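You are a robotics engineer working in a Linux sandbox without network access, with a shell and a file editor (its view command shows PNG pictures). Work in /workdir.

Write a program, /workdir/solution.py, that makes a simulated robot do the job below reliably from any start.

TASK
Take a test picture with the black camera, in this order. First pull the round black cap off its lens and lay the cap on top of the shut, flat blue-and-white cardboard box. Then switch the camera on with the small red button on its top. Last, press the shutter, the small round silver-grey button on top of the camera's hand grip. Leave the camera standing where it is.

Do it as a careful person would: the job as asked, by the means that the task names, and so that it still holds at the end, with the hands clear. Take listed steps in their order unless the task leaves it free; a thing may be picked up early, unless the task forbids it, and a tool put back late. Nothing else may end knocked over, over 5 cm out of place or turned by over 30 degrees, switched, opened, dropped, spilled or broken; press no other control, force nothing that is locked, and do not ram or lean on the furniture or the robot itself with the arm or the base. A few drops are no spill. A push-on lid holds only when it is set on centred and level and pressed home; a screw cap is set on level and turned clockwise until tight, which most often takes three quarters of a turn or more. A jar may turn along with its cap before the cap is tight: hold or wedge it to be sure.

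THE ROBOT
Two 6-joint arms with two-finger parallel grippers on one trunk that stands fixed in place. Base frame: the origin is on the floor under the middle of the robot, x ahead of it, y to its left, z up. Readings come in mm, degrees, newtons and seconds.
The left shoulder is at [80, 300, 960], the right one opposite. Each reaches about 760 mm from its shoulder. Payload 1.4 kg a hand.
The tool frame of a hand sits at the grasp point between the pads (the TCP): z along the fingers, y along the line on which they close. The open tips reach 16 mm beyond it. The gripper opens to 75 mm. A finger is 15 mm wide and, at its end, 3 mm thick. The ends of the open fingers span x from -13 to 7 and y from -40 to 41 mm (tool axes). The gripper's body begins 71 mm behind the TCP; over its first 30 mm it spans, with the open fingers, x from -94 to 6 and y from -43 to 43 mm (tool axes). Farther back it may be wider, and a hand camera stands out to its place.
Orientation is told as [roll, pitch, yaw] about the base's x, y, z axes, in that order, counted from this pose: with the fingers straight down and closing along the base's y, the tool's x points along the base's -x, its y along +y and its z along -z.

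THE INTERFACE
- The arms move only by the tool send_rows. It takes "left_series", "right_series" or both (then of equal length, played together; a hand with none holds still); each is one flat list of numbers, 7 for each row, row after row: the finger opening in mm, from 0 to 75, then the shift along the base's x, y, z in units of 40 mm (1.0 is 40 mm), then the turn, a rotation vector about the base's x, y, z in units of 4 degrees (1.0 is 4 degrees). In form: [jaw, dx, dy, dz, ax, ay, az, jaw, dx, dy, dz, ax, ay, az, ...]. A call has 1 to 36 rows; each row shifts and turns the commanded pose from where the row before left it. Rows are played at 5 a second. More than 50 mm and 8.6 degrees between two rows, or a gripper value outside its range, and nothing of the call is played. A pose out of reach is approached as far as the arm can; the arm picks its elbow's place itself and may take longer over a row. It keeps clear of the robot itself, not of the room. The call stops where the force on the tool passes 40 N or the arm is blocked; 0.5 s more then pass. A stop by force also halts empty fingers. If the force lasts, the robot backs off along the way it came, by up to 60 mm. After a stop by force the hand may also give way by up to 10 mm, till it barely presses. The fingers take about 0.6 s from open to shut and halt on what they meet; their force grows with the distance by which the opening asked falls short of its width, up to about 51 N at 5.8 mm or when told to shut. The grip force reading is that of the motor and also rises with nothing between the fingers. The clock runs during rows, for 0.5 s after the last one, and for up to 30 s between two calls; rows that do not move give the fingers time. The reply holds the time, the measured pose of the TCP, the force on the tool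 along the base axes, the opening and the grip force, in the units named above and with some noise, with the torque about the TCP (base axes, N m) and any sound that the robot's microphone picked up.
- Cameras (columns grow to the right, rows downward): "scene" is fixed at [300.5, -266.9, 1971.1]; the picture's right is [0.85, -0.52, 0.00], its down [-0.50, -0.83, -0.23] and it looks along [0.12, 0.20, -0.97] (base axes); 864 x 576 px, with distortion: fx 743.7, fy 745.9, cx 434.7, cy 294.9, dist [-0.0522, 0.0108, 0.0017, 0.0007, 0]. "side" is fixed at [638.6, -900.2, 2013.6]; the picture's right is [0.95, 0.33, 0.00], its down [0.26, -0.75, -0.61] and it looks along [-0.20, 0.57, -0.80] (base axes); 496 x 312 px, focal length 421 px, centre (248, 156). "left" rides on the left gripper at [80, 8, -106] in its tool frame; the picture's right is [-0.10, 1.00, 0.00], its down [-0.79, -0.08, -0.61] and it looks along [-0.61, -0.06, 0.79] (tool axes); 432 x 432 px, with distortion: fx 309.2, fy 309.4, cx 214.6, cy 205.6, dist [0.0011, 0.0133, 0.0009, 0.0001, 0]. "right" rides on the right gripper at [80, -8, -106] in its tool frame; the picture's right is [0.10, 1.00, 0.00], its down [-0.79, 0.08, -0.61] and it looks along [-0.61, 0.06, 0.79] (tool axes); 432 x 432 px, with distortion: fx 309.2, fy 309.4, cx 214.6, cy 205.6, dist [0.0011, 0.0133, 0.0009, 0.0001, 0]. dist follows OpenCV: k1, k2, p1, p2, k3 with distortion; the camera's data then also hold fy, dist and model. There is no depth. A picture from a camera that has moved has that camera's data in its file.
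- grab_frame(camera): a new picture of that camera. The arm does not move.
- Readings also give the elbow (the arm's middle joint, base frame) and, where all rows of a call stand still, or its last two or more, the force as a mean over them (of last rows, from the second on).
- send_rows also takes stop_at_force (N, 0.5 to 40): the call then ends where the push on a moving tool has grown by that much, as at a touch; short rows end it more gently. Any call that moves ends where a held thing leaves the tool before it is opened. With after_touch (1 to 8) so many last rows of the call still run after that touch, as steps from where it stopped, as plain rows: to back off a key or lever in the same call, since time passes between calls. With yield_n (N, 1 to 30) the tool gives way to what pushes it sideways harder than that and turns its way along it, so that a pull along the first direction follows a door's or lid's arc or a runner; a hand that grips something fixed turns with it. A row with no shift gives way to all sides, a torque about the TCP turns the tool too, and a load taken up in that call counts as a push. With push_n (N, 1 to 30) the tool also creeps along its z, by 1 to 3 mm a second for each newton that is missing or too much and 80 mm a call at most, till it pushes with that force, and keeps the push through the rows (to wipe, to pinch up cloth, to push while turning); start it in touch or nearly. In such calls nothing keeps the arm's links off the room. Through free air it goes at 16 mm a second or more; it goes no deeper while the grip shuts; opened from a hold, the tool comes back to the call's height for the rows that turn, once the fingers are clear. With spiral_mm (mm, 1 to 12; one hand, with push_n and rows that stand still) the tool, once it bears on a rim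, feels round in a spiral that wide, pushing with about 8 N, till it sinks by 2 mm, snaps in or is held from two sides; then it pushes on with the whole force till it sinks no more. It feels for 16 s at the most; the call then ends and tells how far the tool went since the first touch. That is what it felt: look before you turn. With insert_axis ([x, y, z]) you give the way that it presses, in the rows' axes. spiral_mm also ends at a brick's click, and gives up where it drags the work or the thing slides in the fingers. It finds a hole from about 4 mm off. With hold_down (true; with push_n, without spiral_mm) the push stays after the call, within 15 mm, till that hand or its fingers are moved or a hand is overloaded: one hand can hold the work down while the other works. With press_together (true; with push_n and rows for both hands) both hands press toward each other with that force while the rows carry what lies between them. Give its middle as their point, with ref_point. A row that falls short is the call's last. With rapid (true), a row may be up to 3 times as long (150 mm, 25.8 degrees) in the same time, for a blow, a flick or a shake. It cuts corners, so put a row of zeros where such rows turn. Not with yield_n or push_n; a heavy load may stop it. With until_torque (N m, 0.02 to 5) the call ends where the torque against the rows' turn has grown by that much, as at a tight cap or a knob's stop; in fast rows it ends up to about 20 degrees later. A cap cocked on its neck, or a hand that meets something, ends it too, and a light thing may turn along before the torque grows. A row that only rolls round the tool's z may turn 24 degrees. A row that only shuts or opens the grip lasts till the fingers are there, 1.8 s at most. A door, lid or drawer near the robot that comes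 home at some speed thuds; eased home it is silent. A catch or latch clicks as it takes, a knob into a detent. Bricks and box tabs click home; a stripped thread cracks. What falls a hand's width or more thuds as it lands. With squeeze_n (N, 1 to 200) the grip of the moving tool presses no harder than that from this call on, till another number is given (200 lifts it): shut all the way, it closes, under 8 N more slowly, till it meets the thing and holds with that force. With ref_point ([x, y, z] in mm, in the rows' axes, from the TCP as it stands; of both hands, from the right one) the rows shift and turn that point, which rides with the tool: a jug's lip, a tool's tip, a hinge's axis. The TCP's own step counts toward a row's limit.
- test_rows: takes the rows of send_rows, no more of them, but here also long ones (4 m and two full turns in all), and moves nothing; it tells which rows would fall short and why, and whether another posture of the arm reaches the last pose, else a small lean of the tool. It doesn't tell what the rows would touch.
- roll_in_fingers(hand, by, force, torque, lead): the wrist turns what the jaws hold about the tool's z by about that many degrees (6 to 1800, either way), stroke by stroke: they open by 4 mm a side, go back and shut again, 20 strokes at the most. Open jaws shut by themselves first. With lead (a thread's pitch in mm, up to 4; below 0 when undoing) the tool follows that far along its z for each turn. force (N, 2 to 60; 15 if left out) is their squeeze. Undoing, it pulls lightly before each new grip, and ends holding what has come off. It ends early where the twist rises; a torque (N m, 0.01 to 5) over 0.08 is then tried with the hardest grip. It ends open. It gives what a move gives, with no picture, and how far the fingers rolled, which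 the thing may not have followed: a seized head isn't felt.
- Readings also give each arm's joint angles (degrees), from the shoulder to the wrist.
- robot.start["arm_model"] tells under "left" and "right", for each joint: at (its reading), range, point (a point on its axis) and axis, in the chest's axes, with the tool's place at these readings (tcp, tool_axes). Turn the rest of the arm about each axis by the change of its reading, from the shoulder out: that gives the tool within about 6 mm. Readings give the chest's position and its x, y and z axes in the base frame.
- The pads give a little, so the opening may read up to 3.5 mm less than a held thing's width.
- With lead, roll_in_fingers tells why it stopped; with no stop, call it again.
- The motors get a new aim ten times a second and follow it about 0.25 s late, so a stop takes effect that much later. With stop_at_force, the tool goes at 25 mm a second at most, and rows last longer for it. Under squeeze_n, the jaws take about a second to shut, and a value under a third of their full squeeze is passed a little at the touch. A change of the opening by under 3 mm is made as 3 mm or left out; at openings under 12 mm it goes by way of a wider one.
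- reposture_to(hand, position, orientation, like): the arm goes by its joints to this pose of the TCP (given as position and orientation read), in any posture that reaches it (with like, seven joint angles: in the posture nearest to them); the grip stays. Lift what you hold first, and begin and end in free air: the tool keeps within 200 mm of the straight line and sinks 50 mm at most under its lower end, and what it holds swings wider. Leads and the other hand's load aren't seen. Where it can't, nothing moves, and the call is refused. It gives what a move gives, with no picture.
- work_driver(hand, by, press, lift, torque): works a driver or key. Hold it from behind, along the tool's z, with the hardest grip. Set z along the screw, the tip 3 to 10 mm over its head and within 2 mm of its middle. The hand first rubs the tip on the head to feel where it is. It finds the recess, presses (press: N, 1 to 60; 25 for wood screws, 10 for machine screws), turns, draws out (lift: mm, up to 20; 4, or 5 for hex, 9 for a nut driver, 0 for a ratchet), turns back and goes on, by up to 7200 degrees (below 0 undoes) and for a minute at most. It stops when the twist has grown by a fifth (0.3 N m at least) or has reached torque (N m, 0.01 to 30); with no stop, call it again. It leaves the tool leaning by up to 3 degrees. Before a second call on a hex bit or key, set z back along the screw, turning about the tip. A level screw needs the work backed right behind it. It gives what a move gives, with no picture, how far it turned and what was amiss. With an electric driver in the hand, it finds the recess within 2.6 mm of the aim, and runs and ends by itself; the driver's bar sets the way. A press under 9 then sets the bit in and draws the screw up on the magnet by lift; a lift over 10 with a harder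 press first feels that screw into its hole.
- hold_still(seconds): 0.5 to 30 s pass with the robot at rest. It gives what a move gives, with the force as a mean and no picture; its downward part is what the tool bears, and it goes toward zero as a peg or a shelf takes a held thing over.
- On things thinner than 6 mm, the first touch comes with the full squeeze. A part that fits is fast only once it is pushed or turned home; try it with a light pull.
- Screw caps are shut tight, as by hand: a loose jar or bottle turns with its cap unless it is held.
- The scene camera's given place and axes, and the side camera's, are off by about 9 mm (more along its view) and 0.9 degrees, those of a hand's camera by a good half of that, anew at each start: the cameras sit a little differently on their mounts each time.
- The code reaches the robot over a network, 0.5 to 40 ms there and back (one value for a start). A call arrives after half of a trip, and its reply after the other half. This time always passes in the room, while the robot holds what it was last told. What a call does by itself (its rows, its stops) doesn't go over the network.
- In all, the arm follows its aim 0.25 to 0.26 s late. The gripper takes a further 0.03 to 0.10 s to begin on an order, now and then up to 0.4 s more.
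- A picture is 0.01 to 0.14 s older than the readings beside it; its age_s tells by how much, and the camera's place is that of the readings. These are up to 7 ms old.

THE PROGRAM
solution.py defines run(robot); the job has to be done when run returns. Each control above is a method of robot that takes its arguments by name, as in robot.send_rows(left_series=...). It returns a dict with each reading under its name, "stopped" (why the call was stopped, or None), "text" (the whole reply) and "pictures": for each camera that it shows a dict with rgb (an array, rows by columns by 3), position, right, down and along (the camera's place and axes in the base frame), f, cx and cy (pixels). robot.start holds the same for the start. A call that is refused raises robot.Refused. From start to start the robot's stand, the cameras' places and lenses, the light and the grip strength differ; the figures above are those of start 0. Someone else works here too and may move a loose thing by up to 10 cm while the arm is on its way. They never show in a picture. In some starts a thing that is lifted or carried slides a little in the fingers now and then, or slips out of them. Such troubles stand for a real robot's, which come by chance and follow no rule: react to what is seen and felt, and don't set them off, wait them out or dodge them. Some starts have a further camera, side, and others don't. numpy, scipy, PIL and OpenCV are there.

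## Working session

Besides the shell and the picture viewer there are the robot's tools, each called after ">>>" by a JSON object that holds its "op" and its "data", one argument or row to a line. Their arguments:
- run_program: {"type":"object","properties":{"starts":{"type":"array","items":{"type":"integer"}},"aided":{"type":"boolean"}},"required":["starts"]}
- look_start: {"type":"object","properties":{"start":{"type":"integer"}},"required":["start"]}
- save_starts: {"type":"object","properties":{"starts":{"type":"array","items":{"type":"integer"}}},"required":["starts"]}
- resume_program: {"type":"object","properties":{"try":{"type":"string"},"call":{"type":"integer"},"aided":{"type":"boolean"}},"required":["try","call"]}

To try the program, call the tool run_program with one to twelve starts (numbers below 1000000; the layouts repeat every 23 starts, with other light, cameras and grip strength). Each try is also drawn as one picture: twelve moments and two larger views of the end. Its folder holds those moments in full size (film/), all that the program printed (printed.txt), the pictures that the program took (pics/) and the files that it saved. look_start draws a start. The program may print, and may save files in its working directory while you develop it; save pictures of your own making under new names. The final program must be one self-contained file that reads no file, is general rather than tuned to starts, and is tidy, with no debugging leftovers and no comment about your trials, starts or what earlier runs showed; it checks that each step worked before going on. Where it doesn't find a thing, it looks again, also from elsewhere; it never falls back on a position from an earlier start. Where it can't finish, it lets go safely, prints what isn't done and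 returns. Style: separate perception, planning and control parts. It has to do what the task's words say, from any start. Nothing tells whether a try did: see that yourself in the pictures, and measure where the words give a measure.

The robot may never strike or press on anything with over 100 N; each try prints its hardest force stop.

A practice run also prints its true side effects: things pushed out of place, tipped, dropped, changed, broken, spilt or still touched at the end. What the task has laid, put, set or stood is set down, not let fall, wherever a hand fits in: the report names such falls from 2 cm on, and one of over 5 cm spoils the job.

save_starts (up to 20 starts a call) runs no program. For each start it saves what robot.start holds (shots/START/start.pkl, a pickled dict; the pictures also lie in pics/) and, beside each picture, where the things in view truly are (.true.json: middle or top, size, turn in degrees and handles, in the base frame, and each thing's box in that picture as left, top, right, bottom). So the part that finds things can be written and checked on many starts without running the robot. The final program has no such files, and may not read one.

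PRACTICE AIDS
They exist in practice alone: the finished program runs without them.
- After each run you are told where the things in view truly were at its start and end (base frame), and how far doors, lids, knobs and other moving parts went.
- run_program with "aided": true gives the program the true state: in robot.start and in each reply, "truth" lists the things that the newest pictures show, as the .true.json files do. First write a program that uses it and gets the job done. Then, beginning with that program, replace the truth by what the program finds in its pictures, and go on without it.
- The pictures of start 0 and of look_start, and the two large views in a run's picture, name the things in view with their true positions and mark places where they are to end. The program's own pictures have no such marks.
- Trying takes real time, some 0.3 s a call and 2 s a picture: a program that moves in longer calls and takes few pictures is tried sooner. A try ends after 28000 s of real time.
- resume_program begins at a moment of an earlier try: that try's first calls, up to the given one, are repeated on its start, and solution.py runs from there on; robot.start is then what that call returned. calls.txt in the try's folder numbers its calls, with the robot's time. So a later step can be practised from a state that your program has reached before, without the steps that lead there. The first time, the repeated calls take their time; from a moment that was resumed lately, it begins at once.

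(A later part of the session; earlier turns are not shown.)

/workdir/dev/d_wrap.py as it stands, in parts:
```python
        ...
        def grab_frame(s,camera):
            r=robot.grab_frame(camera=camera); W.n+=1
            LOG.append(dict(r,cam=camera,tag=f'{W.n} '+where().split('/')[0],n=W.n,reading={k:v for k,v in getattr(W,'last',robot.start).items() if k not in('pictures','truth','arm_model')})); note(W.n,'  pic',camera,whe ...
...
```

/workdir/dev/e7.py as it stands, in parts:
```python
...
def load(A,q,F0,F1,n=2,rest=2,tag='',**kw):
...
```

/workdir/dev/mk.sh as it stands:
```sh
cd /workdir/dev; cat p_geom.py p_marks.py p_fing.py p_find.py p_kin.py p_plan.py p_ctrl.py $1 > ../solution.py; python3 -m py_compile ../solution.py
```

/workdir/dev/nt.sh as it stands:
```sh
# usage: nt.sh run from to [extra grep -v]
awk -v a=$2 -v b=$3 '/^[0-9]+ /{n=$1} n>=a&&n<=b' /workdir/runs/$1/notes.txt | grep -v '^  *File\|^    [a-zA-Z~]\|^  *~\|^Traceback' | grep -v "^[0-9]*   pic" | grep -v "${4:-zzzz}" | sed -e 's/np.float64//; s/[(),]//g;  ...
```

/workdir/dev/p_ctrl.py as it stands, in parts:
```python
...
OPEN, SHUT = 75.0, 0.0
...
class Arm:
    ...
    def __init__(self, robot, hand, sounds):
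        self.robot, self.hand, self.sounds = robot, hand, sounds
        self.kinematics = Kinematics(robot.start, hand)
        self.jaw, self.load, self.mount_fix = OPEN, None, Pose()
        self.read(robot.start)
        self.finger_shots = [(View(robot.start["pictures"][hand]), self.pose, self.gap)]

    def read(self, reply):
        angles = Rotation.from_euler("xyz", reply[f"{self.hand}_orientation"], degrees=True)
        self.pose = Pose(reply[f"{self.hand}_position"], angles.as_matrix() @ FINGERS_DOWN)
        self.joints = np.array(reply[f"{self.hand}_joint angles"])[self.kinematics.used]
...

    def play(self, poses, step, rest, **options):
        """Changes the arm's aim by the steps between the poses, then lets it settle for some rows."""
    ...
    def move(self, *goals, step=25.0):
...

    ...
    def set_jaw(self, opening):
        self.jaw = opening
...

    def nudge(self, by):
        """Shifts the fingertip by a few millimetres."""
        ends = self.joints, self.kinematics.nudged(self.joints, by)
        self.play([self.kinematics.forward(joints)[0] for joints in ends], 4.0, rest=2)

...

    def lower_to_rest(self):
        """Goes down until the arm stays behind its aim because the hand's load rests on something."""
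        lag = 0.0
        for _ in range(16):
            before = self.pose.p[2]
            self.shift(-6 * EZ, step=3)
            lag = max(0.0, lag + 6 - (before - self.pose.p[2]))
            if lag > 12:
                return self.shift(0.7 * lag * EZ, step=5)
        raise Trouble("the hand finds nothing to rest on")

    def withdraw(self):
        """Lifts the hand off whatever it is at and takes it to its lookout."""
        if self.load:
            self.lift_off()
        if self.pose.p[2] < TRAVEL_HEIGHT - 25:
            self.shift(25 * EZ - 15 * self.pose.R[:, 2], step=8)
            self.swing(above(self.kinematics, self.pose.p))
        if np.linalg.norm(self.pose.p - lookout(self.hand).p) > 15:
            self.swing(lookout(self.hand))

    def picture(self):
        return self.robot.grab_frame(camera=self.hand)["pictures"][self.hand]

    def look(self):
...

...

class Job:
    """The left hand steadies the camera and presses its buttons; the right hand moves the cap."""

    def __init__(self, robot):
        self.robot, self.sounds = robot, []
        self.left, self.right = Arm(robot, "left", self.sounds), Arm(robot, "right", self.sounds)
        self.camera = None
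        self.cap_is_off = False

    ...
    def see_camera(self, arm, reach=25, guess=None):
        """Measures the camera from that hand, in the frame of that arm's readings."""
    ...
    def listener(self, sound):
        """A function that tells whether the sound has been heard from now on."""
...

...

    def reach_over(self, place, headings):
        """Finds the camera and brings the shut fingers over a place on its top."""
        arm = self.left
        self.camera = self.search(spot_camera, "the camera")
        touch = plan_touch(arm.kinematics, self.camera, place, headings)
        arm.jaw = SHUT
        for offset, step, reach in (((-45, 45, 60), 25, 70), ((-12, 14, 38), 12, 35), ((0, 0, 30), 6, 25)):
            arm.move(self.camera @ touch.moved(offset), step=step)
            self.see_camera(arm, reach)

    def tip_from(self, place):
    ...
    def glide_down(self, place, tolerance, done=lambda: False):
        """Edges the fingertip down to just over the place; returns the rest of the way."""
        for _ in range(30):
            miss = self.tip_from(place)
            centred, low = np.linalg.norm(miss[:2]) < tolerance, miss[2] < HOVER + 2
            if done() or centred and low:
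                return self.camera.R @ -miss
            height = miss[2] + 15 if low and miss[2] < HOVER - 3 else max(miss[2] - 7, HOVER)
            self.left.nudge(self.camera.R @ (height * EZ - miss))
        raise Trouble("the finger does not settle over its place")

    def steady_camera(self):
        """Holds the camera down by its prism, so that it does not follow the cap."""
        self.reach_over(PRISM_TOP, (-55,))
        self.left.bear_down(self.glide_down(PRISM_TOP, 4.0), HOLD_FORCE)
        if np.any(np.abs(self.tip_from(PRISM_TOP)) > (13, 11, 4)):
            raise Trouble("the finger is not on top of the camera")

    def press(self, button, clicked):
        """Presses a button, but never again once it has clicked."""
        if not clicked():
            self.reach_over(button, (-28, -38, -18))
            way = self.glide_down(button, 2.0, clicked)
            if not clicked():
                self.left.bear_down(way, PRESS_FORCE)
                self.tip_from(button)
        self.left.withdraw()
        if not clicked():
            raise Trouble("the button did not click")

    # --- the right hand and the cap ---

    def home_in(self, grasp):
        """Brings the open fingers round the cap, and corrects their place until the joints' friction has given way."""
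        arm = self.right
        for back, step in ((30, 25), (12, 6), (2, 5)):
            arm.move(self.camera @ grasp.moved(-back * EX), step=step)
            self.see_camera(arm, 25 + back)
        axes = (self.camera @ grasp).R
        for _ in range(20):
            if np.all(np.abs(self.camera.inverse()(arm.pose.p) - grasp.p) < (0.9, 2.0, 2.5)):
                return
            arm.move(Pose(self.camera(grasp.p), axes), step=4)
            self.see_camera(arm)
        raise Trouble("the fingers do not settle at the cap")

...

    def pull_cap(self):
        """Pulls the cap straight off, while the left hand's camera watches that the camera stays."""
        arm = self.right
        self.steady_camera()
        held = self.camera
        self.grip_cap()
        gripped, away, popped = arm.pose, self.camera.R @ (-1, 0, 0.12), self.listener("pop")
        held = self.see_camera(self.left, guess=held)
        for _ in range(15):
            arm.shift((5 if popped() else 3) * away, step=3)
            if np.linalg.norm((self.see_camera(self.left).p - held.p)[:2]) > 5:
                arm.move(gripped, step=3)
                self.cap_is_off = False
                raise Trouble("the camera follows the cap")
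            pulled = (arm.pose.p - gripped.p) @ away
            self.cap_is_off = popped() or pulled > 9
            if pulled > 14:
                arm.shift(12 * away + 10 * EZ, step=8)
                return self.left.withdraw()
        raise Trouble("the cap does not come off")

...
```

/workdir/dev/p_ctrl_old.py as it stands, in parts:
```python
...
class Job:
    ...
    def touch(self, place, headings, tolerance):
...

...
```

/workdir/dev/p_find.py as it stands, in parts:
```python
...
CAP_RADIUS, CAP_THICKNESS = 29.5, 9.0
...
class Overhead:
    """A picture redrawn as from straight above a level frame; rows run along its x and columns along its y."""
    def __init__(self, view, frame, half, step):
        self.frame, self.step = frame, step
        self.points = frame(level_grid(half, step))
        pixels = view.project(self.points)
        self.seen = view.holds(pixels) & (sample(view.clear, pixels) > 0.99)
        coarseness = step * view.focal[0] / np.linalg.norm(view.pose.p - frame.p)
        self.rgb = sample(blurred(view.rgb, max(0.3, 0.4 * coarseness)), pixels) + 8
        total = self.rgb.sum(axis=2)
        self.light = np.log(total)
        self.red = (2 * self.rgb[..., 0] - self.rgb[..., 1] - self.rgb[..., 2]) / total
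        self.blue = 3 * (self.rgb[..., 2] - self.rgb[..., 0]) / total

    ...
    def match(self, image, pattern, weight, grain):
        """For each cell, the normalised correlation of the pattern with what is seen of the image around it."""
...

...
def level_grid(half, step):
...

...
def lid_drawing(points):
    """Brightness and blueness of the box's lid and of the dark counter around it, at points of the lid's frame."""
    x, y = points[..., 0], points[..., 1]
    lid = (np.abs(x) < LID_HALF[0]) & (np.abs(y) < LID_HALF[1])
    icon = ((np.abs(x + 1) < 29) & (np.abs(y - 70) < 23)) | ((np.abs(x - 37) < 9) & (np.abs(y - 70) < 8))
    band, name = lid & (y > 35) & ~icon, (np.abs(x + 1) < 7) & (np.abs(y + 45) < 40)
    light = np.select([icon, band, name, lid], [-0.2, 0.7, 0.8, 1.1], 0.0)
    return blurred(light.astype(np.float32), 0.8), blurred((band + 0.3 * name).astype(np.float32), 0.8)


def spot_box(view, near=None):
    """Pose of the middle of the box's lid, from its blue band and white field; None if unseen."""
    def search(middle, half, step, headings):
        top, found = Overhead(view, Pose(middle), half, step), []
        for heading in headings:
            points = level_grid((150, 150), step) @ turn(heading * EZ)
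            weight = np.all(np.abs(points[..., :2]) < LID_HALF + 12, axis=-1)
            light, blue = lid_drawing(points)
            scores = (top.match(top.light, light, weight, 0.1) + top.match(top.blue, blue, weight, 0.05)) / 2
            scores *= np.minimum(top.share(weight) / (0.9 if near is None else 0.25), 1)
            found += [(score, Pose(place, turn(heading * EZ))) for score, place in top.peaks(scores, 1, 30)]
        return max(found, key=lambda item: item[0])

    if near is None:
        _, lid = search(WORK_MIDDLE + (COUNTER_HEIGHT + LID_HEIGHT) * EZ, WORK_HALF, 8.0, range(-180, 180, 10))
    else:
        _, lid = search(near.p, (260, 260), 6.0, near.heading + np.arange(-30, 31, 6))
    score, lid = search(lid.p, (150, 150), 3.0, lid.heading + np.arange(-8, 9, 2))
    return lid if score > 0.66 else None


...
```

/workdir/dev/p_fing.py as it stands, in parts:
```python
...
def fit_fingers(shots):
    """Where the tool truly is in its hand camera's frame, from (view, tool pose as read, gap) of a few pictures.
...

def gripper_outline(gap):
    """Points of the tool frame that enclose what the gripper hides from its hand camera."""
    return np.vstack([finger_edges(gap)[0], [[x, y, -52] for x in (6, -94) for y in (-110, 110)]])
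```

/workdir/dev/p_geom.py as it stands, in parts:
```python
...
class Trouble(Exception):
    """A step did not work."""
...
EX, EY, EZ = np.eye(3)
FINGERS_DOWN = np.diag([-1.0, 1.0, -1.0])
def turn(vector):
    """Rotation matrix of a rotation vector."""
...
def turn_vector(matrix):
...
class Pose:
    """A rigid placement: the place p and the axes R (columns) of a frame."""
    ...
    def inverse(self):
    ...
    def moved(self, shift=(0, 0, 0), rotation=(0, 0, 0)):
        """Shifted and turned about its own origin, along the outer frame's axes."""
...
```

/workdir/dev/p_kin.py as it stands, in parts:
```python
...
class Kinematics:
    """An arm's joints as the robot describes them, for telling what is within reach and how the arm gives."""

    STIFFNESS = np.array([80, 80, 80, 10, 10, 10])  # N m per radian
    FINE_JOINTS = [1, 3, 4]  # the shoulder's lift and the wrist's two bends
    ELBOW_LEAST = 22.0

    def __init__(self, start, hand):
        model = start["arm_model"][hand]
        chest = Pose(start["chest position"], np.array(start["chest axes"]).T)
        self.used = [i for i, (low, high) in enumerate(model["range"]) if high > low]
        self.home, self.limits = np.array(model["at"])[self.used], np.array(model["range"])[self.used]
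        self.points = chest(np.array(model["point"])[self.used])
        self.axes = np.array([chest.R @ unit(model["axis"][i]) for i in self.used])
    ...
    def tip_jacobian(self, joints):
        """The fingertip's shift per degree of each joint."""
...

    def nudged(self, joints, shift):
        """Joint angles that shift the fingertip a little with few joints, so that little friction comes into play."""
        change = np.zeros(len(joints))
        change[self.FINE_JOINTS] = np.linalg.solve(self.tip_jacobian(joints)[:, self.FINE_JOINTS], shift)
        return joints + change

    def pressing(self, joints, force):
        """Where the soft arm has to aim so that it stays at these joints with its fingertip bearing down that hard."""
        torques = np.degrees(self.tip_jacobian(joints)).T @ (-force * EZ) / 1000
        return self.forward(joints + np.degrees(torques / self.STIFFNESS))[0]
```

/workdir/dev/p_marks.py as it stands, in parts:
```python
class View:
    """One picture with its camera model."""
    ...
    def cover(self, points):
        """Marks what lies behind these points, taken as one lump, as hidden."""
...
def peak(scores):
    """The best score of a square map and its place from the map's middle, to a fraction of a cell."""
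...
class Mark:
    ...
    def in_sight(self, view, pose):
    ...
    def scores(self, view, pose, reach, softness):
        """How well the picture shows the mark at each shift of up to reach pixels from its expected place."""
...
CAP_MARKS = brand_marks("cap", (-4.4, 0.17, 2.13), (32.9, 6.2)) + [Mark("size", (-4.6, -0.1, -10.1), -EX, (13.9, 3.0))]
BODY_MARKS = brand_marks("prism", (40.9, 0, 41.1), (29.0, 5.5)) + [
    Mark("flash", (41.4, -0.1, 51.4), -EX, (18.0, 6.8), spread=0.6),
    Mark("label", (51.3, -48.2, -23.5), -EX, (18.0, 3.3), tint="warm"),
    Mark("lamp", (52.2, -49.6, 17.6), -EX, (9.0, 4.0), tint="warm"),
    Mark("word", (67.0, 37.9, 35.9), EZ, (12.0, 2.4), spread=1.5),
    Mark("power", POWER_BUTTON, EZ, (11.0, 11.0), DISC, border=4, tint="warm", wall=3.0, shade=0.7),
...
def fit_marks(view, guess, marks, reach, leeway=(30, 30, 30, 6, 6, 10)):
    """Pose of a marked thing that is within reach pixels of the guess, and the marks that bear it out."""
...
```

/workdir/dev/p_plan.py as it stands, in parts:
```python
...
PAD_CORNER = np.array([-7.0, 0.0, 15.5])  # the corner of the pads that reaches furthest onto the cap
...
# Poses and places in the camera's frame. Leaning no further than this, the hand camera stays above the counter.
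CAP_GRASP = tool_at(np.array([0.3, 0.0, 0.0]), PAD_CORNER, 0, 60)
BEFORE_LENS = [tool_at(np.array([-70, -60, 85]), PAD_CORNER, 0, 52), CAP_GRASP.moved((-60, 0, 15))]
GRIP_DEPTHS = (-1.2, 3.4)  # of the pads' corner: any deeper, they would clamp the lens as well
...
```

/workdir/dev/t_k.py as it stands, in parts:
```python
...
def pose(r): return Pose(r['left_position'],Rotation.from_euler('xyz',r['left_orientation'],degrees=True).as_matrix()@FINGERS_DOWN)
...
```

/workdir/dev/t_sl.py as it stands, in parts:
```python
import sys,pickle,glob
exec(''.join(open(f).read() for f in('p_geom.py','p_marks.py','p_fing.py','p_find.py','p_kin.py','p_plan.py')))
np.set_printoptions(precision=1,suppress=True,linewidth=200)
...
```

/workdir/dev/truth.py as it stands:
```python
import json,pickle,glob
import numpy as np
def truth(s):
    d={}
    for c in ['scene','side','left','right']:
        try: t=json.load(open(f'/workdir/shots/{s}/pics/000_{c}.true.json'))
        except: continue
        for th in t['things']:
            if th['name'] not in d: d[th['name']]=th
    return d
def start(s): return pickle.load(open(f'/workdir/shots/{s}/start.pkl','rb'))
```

```bash
cd /workdir/dev && cat > t_mo.py <<'E'
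import sys,pickle,glob
exec(''.join(open(f).read() for f in('p_geom.py','p_marks.py')))
np.set_printoptions(precision=2,suppress=True,linewidth=200)
for d in sorted(sum([glob.glob(f'/workdir/runs/{a}') for a in sys.argv[1:]],[])):
    L=pickle.load(open(d+'/log.pkl','rb'))
    for r in L:
        if r['cam']=='right':
            rd=r['reading']; pose=Pose(rd['right_position'],Rotation.from_euler('xyz',rd['right_orientation'],degrees=True).as_matrix()@FINGERS_DOWN)
            m=pose.inverse()@View(r['pictures']['right']).pose; print(r['tag'],m.p,turn_vector(m.R),r['pictures']['right'].get('age_s'))
print({k:v for k,v in r['pictures'][r['cam']].items() if k!='rgb'})
E
python3 t_mo.py 018_start53; grep -A1 "spot_box" ../runs/016_start40/notes.txt | cut -c1-120
```

```text
4 calibrate [  77.92   -7.7  -106.18] [-30.63 -27.65  81.06] 0.037
24 pull_cap [  78.62   -7.79 -105.88] [-30.64 -27.69  81.04] 0.051
25 pull_cap [  78.62   -7.79 -105.88] [-30.64 -27.69  81.04] 0.048
27 pull_cap [  78.54   -7.94 -105.91] [-30.69 -27.68  81.06] 0.032
29 pull_cap [  78.51   -7.62 -105.6 ] [-30.68 -27.61  81.05] 0.023
31 pull_cap [  78.57   -7.72 -105.67] [-30.72 -27.66  81.04] 0.051
33 pull_cap [  78.57   -7.69 -105.77] [-30.67 -27.66  81.08] 0.044
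35 pull_cap [  78.36   -7.81 -105.6 ] [-30.65 -27.64  81.09] 0.051
37 pull_cap [  78.14   -7.53 -105.69] [-30.65 -27.7   81.02] 0.024
39 pull_cap [  78.33   -7.41 -105.86] [-30.66 -27.73  81.04] 0.044
56 lay_cap [  78.24   -7.46 -105.72] [-30.68 -27.72  81.05] 0.033
61 lay_cap [  80.59   -6.92 -106.49] [-30.54 -27.73  80.94] 0.024
{'position': array([ 366.8,   63.5, 1031.7]), 'right': array([0.52, 0.85, 0.06]), 'down': array([ 0.28, -0.24,  0.93]), 'along': array([ 0.81, -0.47, -0.36]), 'f': 309.2, 'cx': 214.6, 'cy': 205.6, 'fy': 309.4, 'dist': array([0.  , 0.01, 0.  , 0.  , 0.  ]), 'model': 'radial', 'age_s': 0.036}
      spot_box (([ 554., -411.,  940.]), ([  0.,   0., -14.]))
      plan_set_down (([ 528.9, -407.2,  959.1]), ([-149.9,  -66.5,  -40. ]))
--
      spot_box (([ 542., -417.,  940.]), ([  0.,   0., -18.]))
      plan_set_down (([ 518.1, -413. ,  959.6]), ([-150.4,  -65.8,  -40.3]))
--
      spot_box None
63   pic side lay_cap  
      spot_box None
64 l lay_cap t 100.8 at [ 338.3   64.5 1089.4] F [-2.9  3.3 -3.1] gap 0.0 q [ 44.  17.  59.  86. 107.  41.]  
--
      spot_box None
      spot_box None
      spot_box None
69 l lay_cap t 108.1 at [ 340.2  429.6 1089.3] F [-2.9 -2.8 -3.8] gap 0.0 q [-28.  -0.  80.  77.  78. -25.]  
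--
      spot_box None
      spot_box None
      spot_box None
74 r lay_cap t 115.3 at [ 337.1  -63.4 1089.4] F [-3.6 -4.3 -5.3] gap 74.6 q [ 44.  17.  60.  86. 107.  41.]  
--
      spot_box None
      spot_box (([ 554., -411.,  940.]), ([  0.,   0., -14.]))
      lies_on_lid True
```

```bash
cd /workdir/dev && cat > t_lid.py <<'E'
exec(''.join(open(f).read() for f in('p_geom.py','p_marks.py','p_find.py')))
from truth import *
import pickle,glob
Ls,Bs=[],[]
for d in sorted(glob.glob('../runs/01[5-8]*')):
    r=[r for r in pickle.load(open(d+'/log.pkl','rb')) if r['cam']=='scene'][0]
    v=View(r['pictures']['scene']); b=spot_box(v)
    if b is None: print(d,None); continue
    t=Overhead(v,b,(120,130),1.0); Ls.append(t.light-np.median(t.light[40:200,40:150])); Bs.append(t.blue-np.median(t.blue[40:200,40:150]))
L,B=np.median(Ls,0),np.median(Bs,0); l,b=lid_drawing(level_grid((120,130),1.0))
im=np.vstack([np.hstack([np.clip((x+1.6)*140,0,255) for x in (L,l-1.1,Ls[1],Ls[2],Ls[3])]),np.hstack([np.clip(x*160+60,0,255) for x in (B,b*.7,Bs[1],Bs[2],Bs[3])])])
cv2.imwrite('z.png',im.astype(np.uint8)); print(L[120,[10,60,150,175,200,250]].round(2),B[[60,120,180],175].round(2),L[[10,60,180,230],180].round(2))
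E
python3 t_lid.py
```

```text
[-0.84 -0.36 -0.46 -0.55 -0.66 -1.03] [0.65 0.38 0.35] [-0.74 -0.23 -0.14 -2.01]
```

View /workdir/dev/z.png

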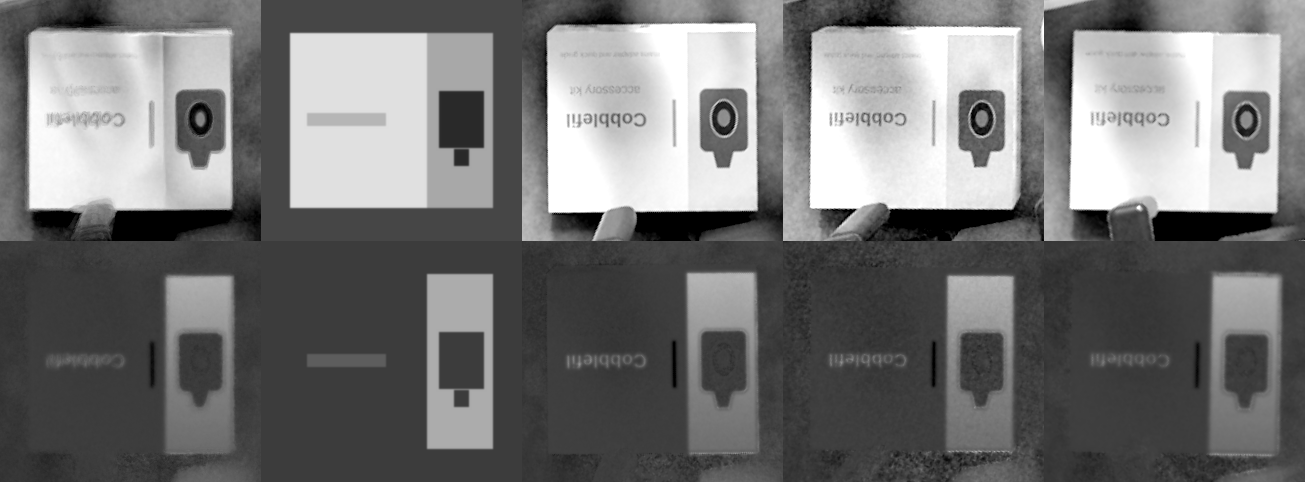

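```bash
cd /workdir/dev && cat > t_lid2.py <<'E'
import sys,pickle,glob
base=''.join(open(f).read() for f in('p_geom.py','p_marks.py','p_fing.py','p_find.py','p_kin.py','p_plan.py')).replace("    return lid if score > 0.66 else None","    return lid,score")
import numpy as np
from multiprocessing import Pool
P=[]
for d in sorted(glob.glob('../runs/01[5-8]*')):
    L=pickle.load(open(d+'/log.pkl','rb'))
    sc=[r for r in L if r['cam']=='scene']; sd=[r for r in L if r['cam']=='side']
    P+=[('first',sc[0]),('last',sc[-1])]+[('side',r) for r in sd[:1]]
    if 'start49' not in d: P+=[('hand',[r for r in L if r['cam']=='right' and 'lay_cap' in r['tag']][1])]
def one(var):
    G={}; src=base
    for a,b in var: assert a in src,a; src=src.replace(a,b)
    exec(src,G); G['cv2'].setNumThreads(1); out={}
    for k,r in P:
        v=G['View'](r['pictures'][r['cam']]); Pose=G['Pose']
        if k=='hand':
            rd=r['reading']; pose=Pose(rd['right_position'],G['Rotation'].from_euler('xyz',rd['right_orientation'],degrees=True).as_matrix()@G['FINGERS_DOWN'])
            v.cover(pose(np.vstack([G['gripper_outline'](58),G['CAP_GRASP'].inverse()(G['CAP_RIM'])])))
            near=Pose([pose.p[0]+25,pose.p[1],940],G['turn']([0,0,-14])); lid,s=G['spot_box'](v,near); out.setdefault(k,[]).append(s); continue
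        lid,s=G['spot_box'](v); out.setdefault(k,[]).append(s)
        if k!='last':
            v.cover(lid([[a*90,b*104,0] for a in(-1,1) for b in(-1,1)])); out.setdefault('false',[]).append(G['spot_box'](v)[1])
    return {k:np.sort(np.float64(v)).round(2)[[0,len(v)//2,-1]].tolist() for k,v in out.items()}
OFF="total = self.rgb.sum(axis=2)"
V=[[],[(OFF,OFF+" + 1.5 * view.grey.mean()")],[(OFF,OFF+" + 4 * view.grey.mean()"),("weight, 0.1) + top.match(top.blue, blue, weight, 0.05)","weight, 0.04) + top.match(top.blue, blue, weight, 0.02)")],
 [(OFF,OFF+" + 1.5 * view.grey.mean()"),("weight, 0.1) + top.match(top.blue, blue, weight, 0.05)","weight, 0.05) + top.match(top.blue, blue, weight, 0.03)"),("[-0.2, 0.7, 0.8, 1.1]","[0.0, 0.75, 0.8, 1.1]")]]
with Pool(2) as p:
    for o in p.map(one,V): print(o)
E
python3 t_lid2.py
```

```text
{'first': [0.77, 0.82, 0.85], 'false': [0.47, 0.49, 0.52], 'last': [0.66, 0.77, 0.81], 'hand': [0.72, 0.81, 0.82], 'side': [0.45, 0.45, 0.45]}
{'first': [0.76, 0.81, 0.84], 'false': [0.42, 0.45, 0.48], 'last': [0.66, 0.76, 0.8], 'hand': [0.72, 0.8, 0.83], 'side': [0.42, 0.42, 0.42]}
{'first': [0.77, 0.84, 0.87], 'false': [0.49, 0.54, 0.55], 'last': [0.68, 0.78, 0.83], 'hand': [0.75, 0.82, 0.86], 'side': [0.5, 0.5, 0.5]}
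{'first': [0.78, 0.85, 0.87], 'false': [0.49, 0.52, 0.54], 'last': [0.68, 0.78, 0.84], 'hand': [0.75, 0.82, 0.86], 'side': [0.47, 0.47, 0.47]}
```

```bash
cd /workdir/dev && python3 - <<'E'
s=open('p_find.py').read()
s=s.replace("return lid if score > 0.66 else None","return lid if score > 0.6 else None"); open('p_find.py','w').write(s)

s=open('p_kin.py').read()
s=s.replace("    FINE_JOINTS = [1, 3, 4]  # the shoulder's lift and the wrist's two bends\n","    LIFT_AND_WRIST, WRIST_YAW = [1, 3, 4], [4]  # joints for fine shifts\n")
old=s[s.index("    def nudged(self"):s.index("    def pressing(self")]
new='''    def nudged(self, joints, shift, which=LIFT_AND_WRIST):
        """Joint angles that shift the fingertip a little with few joints, so that little friction comes into play."""
        change = np.zeros(len(joints))
        change[which] = np.linalg.lstsq(self.tip_jacobian(joints)[:, which], shift, rcond=0.02)[0]
        return joints + change

'''
s=s.replace(old,new); open('p_kin.py','w').write(s)

s=open('p_ctrl.py').read()
s=s.replace('''        self.finger_shots = [(View(robot.start["pictures"][hand]), self.pose, self.gap)]
''','''        view = View(robot.start["pictures"][hand])
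        self.mount = self.pose.inverse() @ view.pose
        self.finger_shots = [(view, self.pose, self.gap)]
''')
s=s.replace('''    def nudge(self, by):
        """Shifts the fingertip by a few millimetres."""
        ends = self.joints, self.kinematics.nudged(self.joints, by)
''','''    def nudge(self, by, which=Kinematics.LIFT_AND_WRIST):
        """Shifts the fingertip by a few millimetres."""
        ends = self.joints, self.kinematics.nudged(self.joints, by, which)
''')
old=s[s.index("    def lower_to_rest(self"):s.index("    def withdraw(self")]
new='''    def lower_to_rest(self):
        """Goes down until the arm stays behind its aim because the hand's load rests on something."""
        lag, under_way = 0.0, False
        for _ in range(20):
            before = self.pose.p[2]
            self.nudge(-5 * EZ)
            short = 5 - (before - self.pose.p[2])
            lag, under_way = (0.0, True) if short < 1.5 else (lag + short, under_way)
            if lag > (8 if under_way else 24):
                return self.nudge(0.8 * lag * EZ)
        raise Trouble("the hand finds nothing to rest on")

'''
s=s.replace(old,new)
old=s[s.index("    def picture(self"):s.index("class Job:")]
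new='''    def look(self, corrected=True):
        """A picture from the hand camera. Its place also tells where the arm has crept to since the last reading."""
        picture = self.robot.grab_frame(camera=self.hand)["pictures"][self.hand]
        view = View(picture)
        self.pose = view.pose @ self.mount.inverse()
        return View(picture, self.mount_fix) if corrected else view

    def calibrate(self):
        """Finds the open fingers in the hand camera's picture, so that what it sees is measured from them."""
        self.finger_shots = self.finger_shots[-2:] + [(self.look(corrected=False), self.pose, self.gap)]
        fix, share = fit_fingers(self.finger_shots)
        if share > 0.3:
            self.mount_fix = fix


'''
s=s.replace(old,new)
old=s[s.index("        for _ in range(20):\n            if np.all(np.abs(self.camera.inverse()"):s.index("    def pull_cap(self")]
new='''        for _ in range(30):
            miss = self.camera.inverse()(arm.pose.p) - grasp.p
            if np.any(np.abs(miss) > (1.2, 4.0, 2.5)):
                arm.move(Pose(self.camera(grasp.p), axes), step=4)
            elif abs(miss[1]) > 0.5:
                arm.nudge(-miss[1] * self.camera.R[:, 1], Kinematics.WRIST_YAW)
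            else:
                return
            self.see_camera(arm)
        raise Trouble("the fingers do not settle at the cap")

    def grip_cap(self, popped):
        """Grips the cap on the lens by the front of its rim."""
        arm, grasp = self.right, CAP_GRASP
        arm.move(*(self.camera @ pose for pose in BEFORE_LENS))
        arm.calibrate()
        self.see_camera(arm, 70)
        for _ in range(3):
            self.home_in(grasp)
            arm.set_jaw(SHUT)
            self.cap_is_off = popped()
            if self.cap_is_off:
                return
            depth = self.see_camera(arm).inverse()(arm.pose(PAD_CORNER))[0]
            if GRIP_DEPTHS[0] < depth < GRIP_DEPTHS[1] and abs(arm.gap - 2 * CAP_RADIUS) < 4:
                return
            arm.set_jaw(OPEN)
            grasp = grasp.moved(np.clip(np.mean(GRIP_DEPTHS) - depth, -1, 1) * EX)
        raise Trouble("the fingers get no good hold of the cap")

'''
s=s.replace(old,new)
s=s.replace('''        held = self.camera
        self.grip_cap()
        gripped, away, popped = arm.pose, self.camera.R @ (-1, 0, 0.12), self.listener("pop")
''','''        held, popped = self.camera, self.listener("pop")
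        self.grip_cap(popped)
        gripped, away = arm.pose, self.camera.R @ (-1, 0, 0.12)
''')
s=s.replace('''            arm.move(self.camera @ touch.moved(offset), step=step)
            self.see_camera(arm, reach)
''','''            arm.move(self.camera @ touch.moved(offset), step=step)
            self.see_camera(arm, reach)
''')
open('p_ctrl.py','w').write(s)
E
sh mk.sh d_wrap.py
```

```text
(no output)
```

>>> {"op": "run_program", "data": {
  "starts": [49,52]
}}

```text
start 49: the program ran to its end; ended at 157 s after 114 calls; force stops 0; side effects: none; picture: runs/019_start49/film.png
truly, at the start (base frame, mm): lens focus ring middle [407.0, 38.0, 937.0], turned to 0.0 degrees (shut 0.0, open 90.0); camera box middle [494.0, -364.0, 918.0], turned -104.0 degrees; camera power button middle [447.0, 92.0, 973.0], slid to -0.0 (shut 0.0, open 2.0); shutter button middle [424.0, 92.0, 973.0], slid to -0.0 (shut 0.0, open 2.0); washer power button middle [327.0, -326.0, 768.0], slid to -0.0 (shut 0.0, open 2.0); start button middle [327.0, -289.0, 756.0], slid to -0.0 (shut 0.0, open 2.0); rinse button middle [327.0, -246.0, 754.0], slid to -0.0 (shut 0.0, open 2.0); soak button middle [327.0, -209.0, 754.0], slid to -0.0 (shut 0.0, open 2.0); program dial middle [319.0, -411.0, 771.0], turned to 0.0 degrees (shut 0.0, open 324.0); hot button middle [327.0, -172.0, 754.0], slid to -0.0 (shut 0.0, open 2.0); latte mug middle [421.0, -157.0, 964.0], turned 166.0 degrees; camera box lid middle [494.0, -364.0, 939.0], turned to -0.0 degrees (shut 0.0, open 150.0); lens cap middle [385.0, 38.0, 937.0], turned -90.0 degrees; tea mug middle [491.0, -102.0, 954.0], turned 167.0 degrees; camera battery middle [474.0, 89.0, 962.0], turned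 -90.0 degrees; camera middle [451.0, 40.0, 948.0], turned -90.0 degrees
truly, at the end (base frame, mm): lens focus ring middle [407.0, 38.0, 937.0], turned to 0.0 degrees (shut 0.0, open 90.0); camera box middle [494.0, -364.0, 918.0], turned -104.0 degrees; camera power button middle [447.0, 92.0, 973.0], slid to -0.0 (shut 0.0, open 2.0); shutter button middle [424.0, 92.0, 973.0], slid to -0.0 (shut 0.0, open 2.0); latte mug middle [421.0, -157.0, 964.0], turned 166.0 degrees; lens cap middle [471.0, -359.0, 944.0], turned 143.0 degrees; camera battery middle [474.0, 89.0, 962.0], turned -90.0 degrees; camera box lid middle [494.0, -364.0, 939.0], turned to -0.0 degrees (shut 0.0, open 150.0); tea mug middle [491.0, -102.0, 954.0], turned 167.0 degrees; camera middle [451.0, 40.0, 948.0], turned -90.0 degrees; mode dial middle [462.0, -4.0, 978.0], turned to 0.0 degrees (shut 0.0, open 200.0); fryer timer dial middle [656.0, -304.0, 1192.0], turned to 0.0 degrees (shut 0.0, open 300.0); left heat dial middle [662.0, -196.0, 1192.0], turned to 0.0 degrees (shut 0.0, open 300.0); tumbler middle [620.0, 110.0, 946.0], turned -90.0 degrees; program dial middle [319.0, -411.0, 771.0], turned to 0.0 degrees (shut 0.0, open 324.0); left fryer drawer middle [678.0, -241.0, 992.0], slid to 0.0 (shut 0.0, open 200.0)
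truly, parts that move: lens focus ring turns from 0 (shut) to 90 (open) degrees: 0 at the start, 0 to 0 on the way, 0 at the end; camera power button slides from 0 (shut) to 2 (open) mm: -0 at the start, -0 to 2 on the way, -0 at the end; shutter button slides from 0 (shut) to 2 (open) mm: -0 at the start, -0 to 2 on the way, -0 at the end; washer power button slides from 0 (shut) to 2 (open) mm: -0 at the start, -0 to -0 on the way, -0 at the end; start button slides from 0 (shut) to 2 (open) mm: -0 at the start, -0 to -0 on the way, -0 at the end; rinse button slides from 0 (shut) to 2 (open) mm: -0 at the start, -0 to -0 on the way, -0 at the end; soak button slides from 0 (shut) to 2 (open) mm: -0 at the start, -0 to -0 on the way, -0 at the end; program dial turns from 0 (shut) to 324 (open) degrees: 0 at the start, 0 to 0 on the way, 0 at the end

start 52: the program ran to its end; ended at 163 s after 122 calls; force stops 0; side effects: none; picture: runs/019_start52/film.png
truly, at the start (base frame, mm): lens focus ring middle [407.0, 38.0, 937.0], turned to 0.0 degrees (shut 0.0, open 90.0); camera box middle [494.0, -364.0, 918.0], turned -104.0 degrees; camera power button middle [447.0, 92.0, 973.0], slid to -0.0 (shut 0.0, open 2.0); shutter button middle [424.0, 92.0, 973.0], slid to -0.0 (shut 0.0, open 2.0); washer power button middle [327.0, -326.0, 768.0], slid to -0.0 (shut 0.0, open 2.0); start button middle [327.0, -289.0, 756.0], slid to -0.0 (shut 0.0, open 2.0); rinse button middle [327.0, -246.0, 754.0], slid to -0.0 (shut 0.0, open 2.0); program dial middle [319.0, -411.0, 771.0], turned to 0.0 degrees (shut 0.0, open 324.0); soak button middle [327.0, -209.0, 754.0], slid to -0.0 (shut 0.0, open 2.0); hot button middle [327.0,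 -172.0, 754.0], slid to -0.0 (shut 0.0, open 2.0); latte mug middle [421.0, -157.0, 964.0], turned 166.0 degrees; camera box lid middle [494.0, -364.0, 939.0], turned to -0.0 degrees (shut 0.0, open 150.0); lens cap middle [385.0, 38.0, 937.0], turned -90.0 degrees; tea mug middle [491.0, -102.0, 954.0], turned 167.0 degrees; camera battery middle [474.0, 89.0, 962.0], turned -90.0 degrees; camera middle [451.0, 40.0, 948.0], turned -90.0 degrees
truly, at the end (base frame, mm): lens focus ring middle [407.0, 38.0, 937.0], turned to 0.0 degrees (shut 0.0, open 90.0); camera box middle [494.0, -364.0, 918.0], turned -104.0 degrees; camera power button middle [447.0, 92.0, 973.0], slid to -0.0 (shut 0.0, open 2.0); shutter button middle [424.0, 92.0, 973.0], slid to -0.0 (shut 0.0, open 2.0); latte mug middle [421.0, -157.0, 964.0], turned 166.0 degrees; lens cap middle [473.0, -356.0, 944.0], turned 145.0 degrees; camera box lid middle [494.0, -364.0, 939.0], turned to -0.0 degrees (shut 0.0, open 150.0); camera battery middle [474.0, 89.0, 962.0], turned -90.0 degrees; tea mug middle [491.0, -102.0, 954.0], turned 167.0 degrees; camera middle [451.0, 40.0, 948.0], turned -90.0 degrees; mode dial middle [462.0, -4.0, 978.0], turned to 0.0 degrees (shut 0.0, open 200.0); fryer timer dial middle [656.0, -304.0, 1192.0], turned to 0.0 degrees (shut 0.0, open 300.0); left heat dial middle [662.0, -196.0, 1192.0], turned to 0.0 degrees (shut 0.0, open 300.0); program dial middle [319.0, -411.0, 771.0], turned to 0.0 degrees (shut 0.0, open 324.0); tumbler middle [620.0, 110.0, 946.0], turned -90.0 degrees; left fryer drawer middle [678.0, -241.0, 992.0], slid to 0.0 (shut 0.0, open 200.0)
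truly, parts that move: lens focus ring turns from 0 (shut) to 90 (open) degrees: 0 at the start, 0 to 0 on the way, 0 at the end; camera power button slides from 0 (shut) to 2 (open) mm: -0 at the start, -0 to 2 on the way, -0 at the end; shutter button slides from 0 (shut) to 2 (open) mm: -0 at the start, -0 to 2 on the way, -0 at the end; washer power button slides from 0 (shut) to 2 (open) mm: -0 at the start, -0 to -0 on the way, -0 at the end; start button slides from 0 (shut) to 2 (open) mm: -0 at the start, -0 to -0 on the way, -0 at the end; rinse button slides from 0 (shut) to 2 (open) mm: -0 at the start, -0 to -0 on the way, -0 at the end; program dial turns from 0 (shut) to 324 (open) degrees: 0 at the start, 0 to 0 on the way, 0 at the end; soak button slides from 0 (shut) to 2 (open) mm: -0 at the start, -0 to -0 on the way, -0 at the end
```

```bash
cd /workdir/dev && python3 sm.py 019; for r in 019_start49 019_start52; do sh nt.sh $r 26 80 'fit_marks\|withdraw/s\| l \|spot_\|plan' | cut -c1-110 | sed 's/pull_cap.//; s/ q .*\]//' | awk '/corner/{printf " %s",$0;next}{printf "\n%s",$0}'; done
```

```text
019_start49 fing [('-2.6,3.4,5.5', '0.77'), ('3.5,-4.3,7.3', '0.47'), ('3.6,-4.6,7.2', '0.55')] marks<4 2 =4 4 
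    home 4 shut ['[2.  0.  0.4]'] ['57.7'] pull 5 pop 1 low 7 settle 8 ['[-0.8  0.4 -2.4]', '[-0.9  0.8 -2.3]'] clicks ['bear_down', 'bear_down'] 
019_start52 fing [('-1.8,-0.1,5.8', '0.76'), ('-3.3,-0.9,8.2', '0.54'), ('-3.4,-0.9,8.3', '0.58')] marks<4 2 =4 3 
    home 7 shut ['[ 0.  0. -1.]'] ['57.8'] pull 5 pop 1 low 7 settle 8 ['[-0.4  0.9 -1.7]', '[-0.1 -0.6 -1.8]'] clicks ['bear_down', 'bear_down'] 

26 r grip_cap/home_in [335.8 39.4 935.8] F [-2.4 -2.8 -0.3] gap 75.1   corner [-32.5 -0.6 -3.7] 
28 r grip_cap/home_in [356.4 41.6 942.7] F [-1.7 -1.4 0.4] gap 75.1   corner [-12.9 1.9 2.5] 
30 r grip_cap/home_in [367.1 38.9 939.3] F [-2.2 -3.4 0.4] gap 75.1   corner [-2.3 -1.1 -1.2] 
32 r grip_cap/home_in [370.1 39.7 941.1] F [-2.2 -3.6 -0.1] gap 75.1   corner [0.8 -0.1 0.6] 
34 r grip_cap/set_jaw [371.1 40.1 941.2] F [-1.4 -2.1 0.1] gap 57.7   corner [2. 0. 0.4] shut
37 r shift [369.3 41.4 941.1] F [0.5 0.3 1.5] gap 57.7 
39 r shift [369.1 41.7 941.5] F [0.2 1.2 1.1] gap 57.7 pop
41 r shift [363.4 43.7 940.6] F [1.4 1.3 -0.5] gap 57.7 
43 r shift [357.7 45.1 938.8] F [2. 2.1 -0.6] gap 57.7 
45 r shift [343.7 42.8 943.9] F [1.3 0.4 -2.3] gap 57.7 
51 r lay_cap [344.5 40.9 1092.3] F [0.3 -3.3 -2.6] gap 57.7 
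53 r lay_cap [412.6 -338.9 1095.2] F [-2.9 0.1 -2.6] gap 57.7 
54 r lay_cap/swing [456.8 -342.8 990.6] F [-3. 1.6 -0.4] gap 57.7 
56 r lay_cap/swing [465.3 -360.7 987.9] F [-2.6 2.1 -0.5] gap 57.7 
57 r lay_cap [471.5 -361. 984.] F [0. 0.1 1.4] gap 57.7 
58 r lay_cap/lower_to_rest/nudge [471.6 -360.7 978.1] F [-0.7 0. 0.5] gap 57.7 
59 r lay_cap/lower_to_rest/nudge [471.9 -361.1 972.7] F [-1.4 0.4 1.9] gap 57.7 
60 r lay_cap/lower_to_rest/nudge [471.9 -360.8 966.4] F [-2.2 1.1 0.3] gap 57.7 
61 r lay_cap/lower_to_rest/nudge [471.9 -360.9 961.] F [-2.3 1.1 -0.1] gap 57.7 
62 r lay_cap/lower_to_rest/nudge [471.9 -361.4 959.6] F [-1.7 1.1 1.5] gap 57.7 
63 r lay_cap/lower_to_rest/nudge [472.1 -361.2 959.1] F [-2.6 1.5 2.3] gap 57.7 
64 r lay_cap/lower_to_rest/nudge [472.1 -361.4 959.4] F [-1.9 1.7 1.2] gap 57.7 
65 r lay_cap/set_jaw [472.2 -361.6 959.] F [0.5 -0.6 1.1] gap 74.8 
66 r lay_cap/shift [470.9 -360.2 971.7] F [-0.5 -0.1 -2.2] gap 74.8 
 lies_on_lid True
 tip [-0.3 0.3 29.7]
 tip [2.2 -1.4 26.7]
26 r grip_cap/home_in [335.7 42.9 935.] F [-0.5 -1.3 1.7] gap 74.9   corner [-32.8 2.5 0.5] 
28 r grip_cap/home_in [356. 39.9 932.7] F [-1.3 0.4 1.9] gap 74.9   corner [-13.2 -0.4 -3.2] 
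30 r grip_cap/home_in [365.1 36.6 930.8] F [-2.6 -2.2 -0.1] gap 74.9   corner [-4.6 -3.8 -5.7] 
32 r grip_cap/home_in [371.6 41.7 938.7] F [-1.8 -2.1 0.4] gap 74.9   corner [2.5 1.1 2.] 
34 r grip_cap/home_in [371.4 41.9 938.6] F [0.1 -1.5 0.] gap 74.9   corner [2.6 1.2 1.9] 
36 r grip_cap/home_in [370.1 41.9 937.4] F [0.6 1.1 1.4] gap 74.9   corner [2.1 0.4 0.7] 
38 r grip_cap/home_in [367.9 41.2 935.9] F [-0.3 -3.6 0.4] gap 74.9   corner [0.2 -0.8 -0.5] 
40 r grip_cap/home_in/nudge [367.5 41.6 935.7] F [-0.7 -2.7 0.6] gap 74.9 q [61. 18. 109. 12. 137. 46  corner [-0.1 -0.4 -0.7] 
42 r grip_cap/set_jaw [368.1 41.3 935.4] F [0. -1.5 0.6] gap 57.8   corner [0. 0. -1.] shut
45 r shift [367.2 41.8 935.5] F [0.6 -0.3 0.6] gap 57.8 
47 r shift [364.4 42.1 935.] F [1.6 0.3 0.2] gap 57.8 pop
49 r shift [357.9 42.7 931.7] F [2.6 3.4 0.2] gap 57.8 
51 r shift [352.4 42.5 930.1] F [2.4 3.4 -0.4] gap 57.8 
53 r shift [338.4 39.6 936.8] F [0.5 1.6 -1.8] gap 57.8 
59 r lay_cap [338.6 40.2 1098.8] F [-0.8 -4.6 -2.7] gap 57.8 
61 r lay_cap [415.9 -353. 1086.6] F [-3.6 0.9 -2.4] gap 57.8 
62 r lay_cap/swing [460.1 -359.6 993.8] F [-2.8 2.9 -1.] gap 57.8 
64 r lay_cap/swing [472.8 -362.3 991.5] F [-4.4 2.9 -1.] gap 57.8 
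65 r lay_cap [475.4 -364. 985.2] F [0.1 0.5 2.5] gap 57.8 
66 r lay_cap/lower_to_rest/nudge [475.6 -364.5 978.7] F [-1. 0.5 0.8] gap 57.8 
67 r lay_cap/lower_to_rest/nudge [475.9 -364.6 974.7] F [0.7 0.4 1.1] gap 57.8 
68 r lay_cap/lower_to_rest/nudge [475.9 -364.6 970.1] F [-0.4 1.3 1.8] gap 57.8 
69 r lay_cap/lower_to_rest/nudge [476.5 -363.2 967.4] F [-3.1 1.8 -0.3] gap 57.8
70 r lay_cap/lower_to_rest/nudge [476.9 -362.8 966.8] F [-2.4 2.8 1.5] gap 57.8 
71 r lay_cap/lower_to_rest/nudge [477.7 -362.2 966.6] F [-2.9 1.6 2.4] gap 57.8 
72 r lay_cap/lower_to_rest/nudge [478.1 -362.2 967.2] F [2.3 -1.5 2.7] gap 57.8 
73 r lay_cap/set_jaw [477.3 -362.4 964.2] F [-1. 1.1 0.4] gap 74.6 
74 r lay_cap/shift [475.8 -361.9 977.5] F [-1.2 0.4 -1.7] gap 74.6 
 lies_on_lid True
```

```bash
cd /workdir/dev && cat > t_mk.py <<'E'
import sys,pickle,glob,re,collections
exec(''.join(open(f).read() for f in('p_geom.py','p_marks.py','p_fing.py','p_find.py','p_kin.py','p_plan.py')))
from multiprocessing import Pool
cv2.setNumThreads(1)
def one(d):
    L={r['n']:r for r in pickle.load(open(d+'/log.pkl','rb'))}; t=open(d+'/notes.txt').read(); out=collections.defaultdict(list)
    for n,cam,w,p,rv,k in re.findall(r'(\d+)   pic (left|right) (\S+) .*\n +fit_marks \(\(\(\[(.*?)\]\), \(\[(.*?)\]\)\), (\d+)\)',t):
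        if 'see_camera' not in w: continue
        key=cam[0]+':'+('press' if 'press' in w else 'hold' if cam=='left' else 'cap')
        if 'reach_over' in w or w.endswith('grip_cap/see_camera'): continue
        out[key].append((int(n),eval(p),eval(rv)))
    s=d[-7:]
    for key,items in out.items():
        n,p,rv=items[-1]; v=View(L[n]['pictures'][L[n]['cam']]); M=BODY_MARKS+(CAP_MARKS if key[0]=='r' else [])
        pose,f=fit_marks(v,Pose(p,turn(rv)),M,45); names={m.name for m,_,_ in f}
        s+=f"\n   {key} "+' '.join(f"{m.name.replace(' ','')}:{peak(m.scores(v,pose,3,.6))[0]:.2f}{'' if m.name in names else '!'}" for m in M if m.in_sight(v,pose))
    return s
with Pool(2) as p: print('\n'.join(p.map(one,sorted(sum([glob.glob(f'/workdir/runs/{a}') for a in sys.argv[1:]],[])))))
E
python3 t_mk.py '018_start5[013]' '019*' 017_start47
```

```text
start47
   l:hold prismleft:0.96 prismright:0.96 flash:0.96 label:0.00! lamp:0.94 word:0.92 power:0.99 dial:0.00!
   r:cap prismleft:0.00! prismright:0.00! flash:0.85 label:0.89 lamp:0.66 capleft:0.94 capright:0.96 size:0.77
   l:press prismleft:0.97 prismright:0.96 flash:0.98 label:0.18! lamp:0.97 word:-0.06! power:0.97 shutter:0.00! dial:0.00!
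start50
   l:hold prismleft:0.93 prismright:0.96 flash:0.93 label:0.00! lamp:0.00! word:0.89 dial:0.00!
   r:cap prismleft:0.00! prismright:0.00! flash:0.86 label:0.89 lamp:0.56! capleft:0.95 capright:0.95 size:0.75
   l:press prismleft:0.93 prismright:0.93 flash:0.98 label:0.00! lamp:0.97 word:0.00! power:0.97 shutter:0.00! dial:0.00!
start51
   l:hold prismleft:0.94 prismright:0.96 flash:0.95 label:0.00! lamp:0.71 word:0.92 power:0.99 shutter:0.76 dial:0.00!
   r:cap prismleft:0.00! prismright:0.00! flash:0.91 label:0.88 lamp:0.70 capleft:0.94 capright:0.96 size:0.64
   l:press prismleft:0.95 prismright:0.97 flash:0.98 label:0.14! lamp:0.97 word:0.00! power:0.97 shutter:0.00! dial:0.00!
start53
   l:hold prismleft:0.95 prismright:0.97 flash:0.94 label:0.07! lamp:0.80 word:0.92 power:0.99 shutter:0.78 dial:0.00!
   r:cap prismleft:0.00! prismright:-0.20! flash:0.90 label:0.88 lamp:0.62! capleft:0.95 capright:0.95 size:0.66
   l:press prismleft:0.96 prismright:0.97 flash:0.99 label:0.00! lamp:0.95 word:0.00! power:0.96 shutter:0.00! dial:0.00!
start49
   l:hold prismleft:0.94 prismright:0.95 flash:0.93 label:0.00! lamp:0.76 word:0.92 dial:0.00!
   r:cap prismleft:0.00! prismright:0.00! flash:0.93 label:0.87 lamp:0.86 capleft:0.96 capright:0.96 size:0.80
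   l:press prismleft:0.95 prismright:0.95 flash:0.98 label:0.00! lamp:0.96 word:0.04! power:0.97 shutter:0.00! dial:0.00!
start52
   l:hold prismleft:0.93 prismright:0.93 flash:0.93 label:0.04! lamp:0.75 word:0.90 power:0.99 dial:0.00!
   r:cap prismleft:0.00! prismright:0.00! flash:0.93 label:0.88 lamp:0.68 capleft:0.96 capright:0.95 size:0.75
   l:press prismleft:0.95 prismright:0.95 flash:0.98 label:0.00! lamp:0.96 word:0.00! power:0.97 shutter:0.00! dial:0.00!
```

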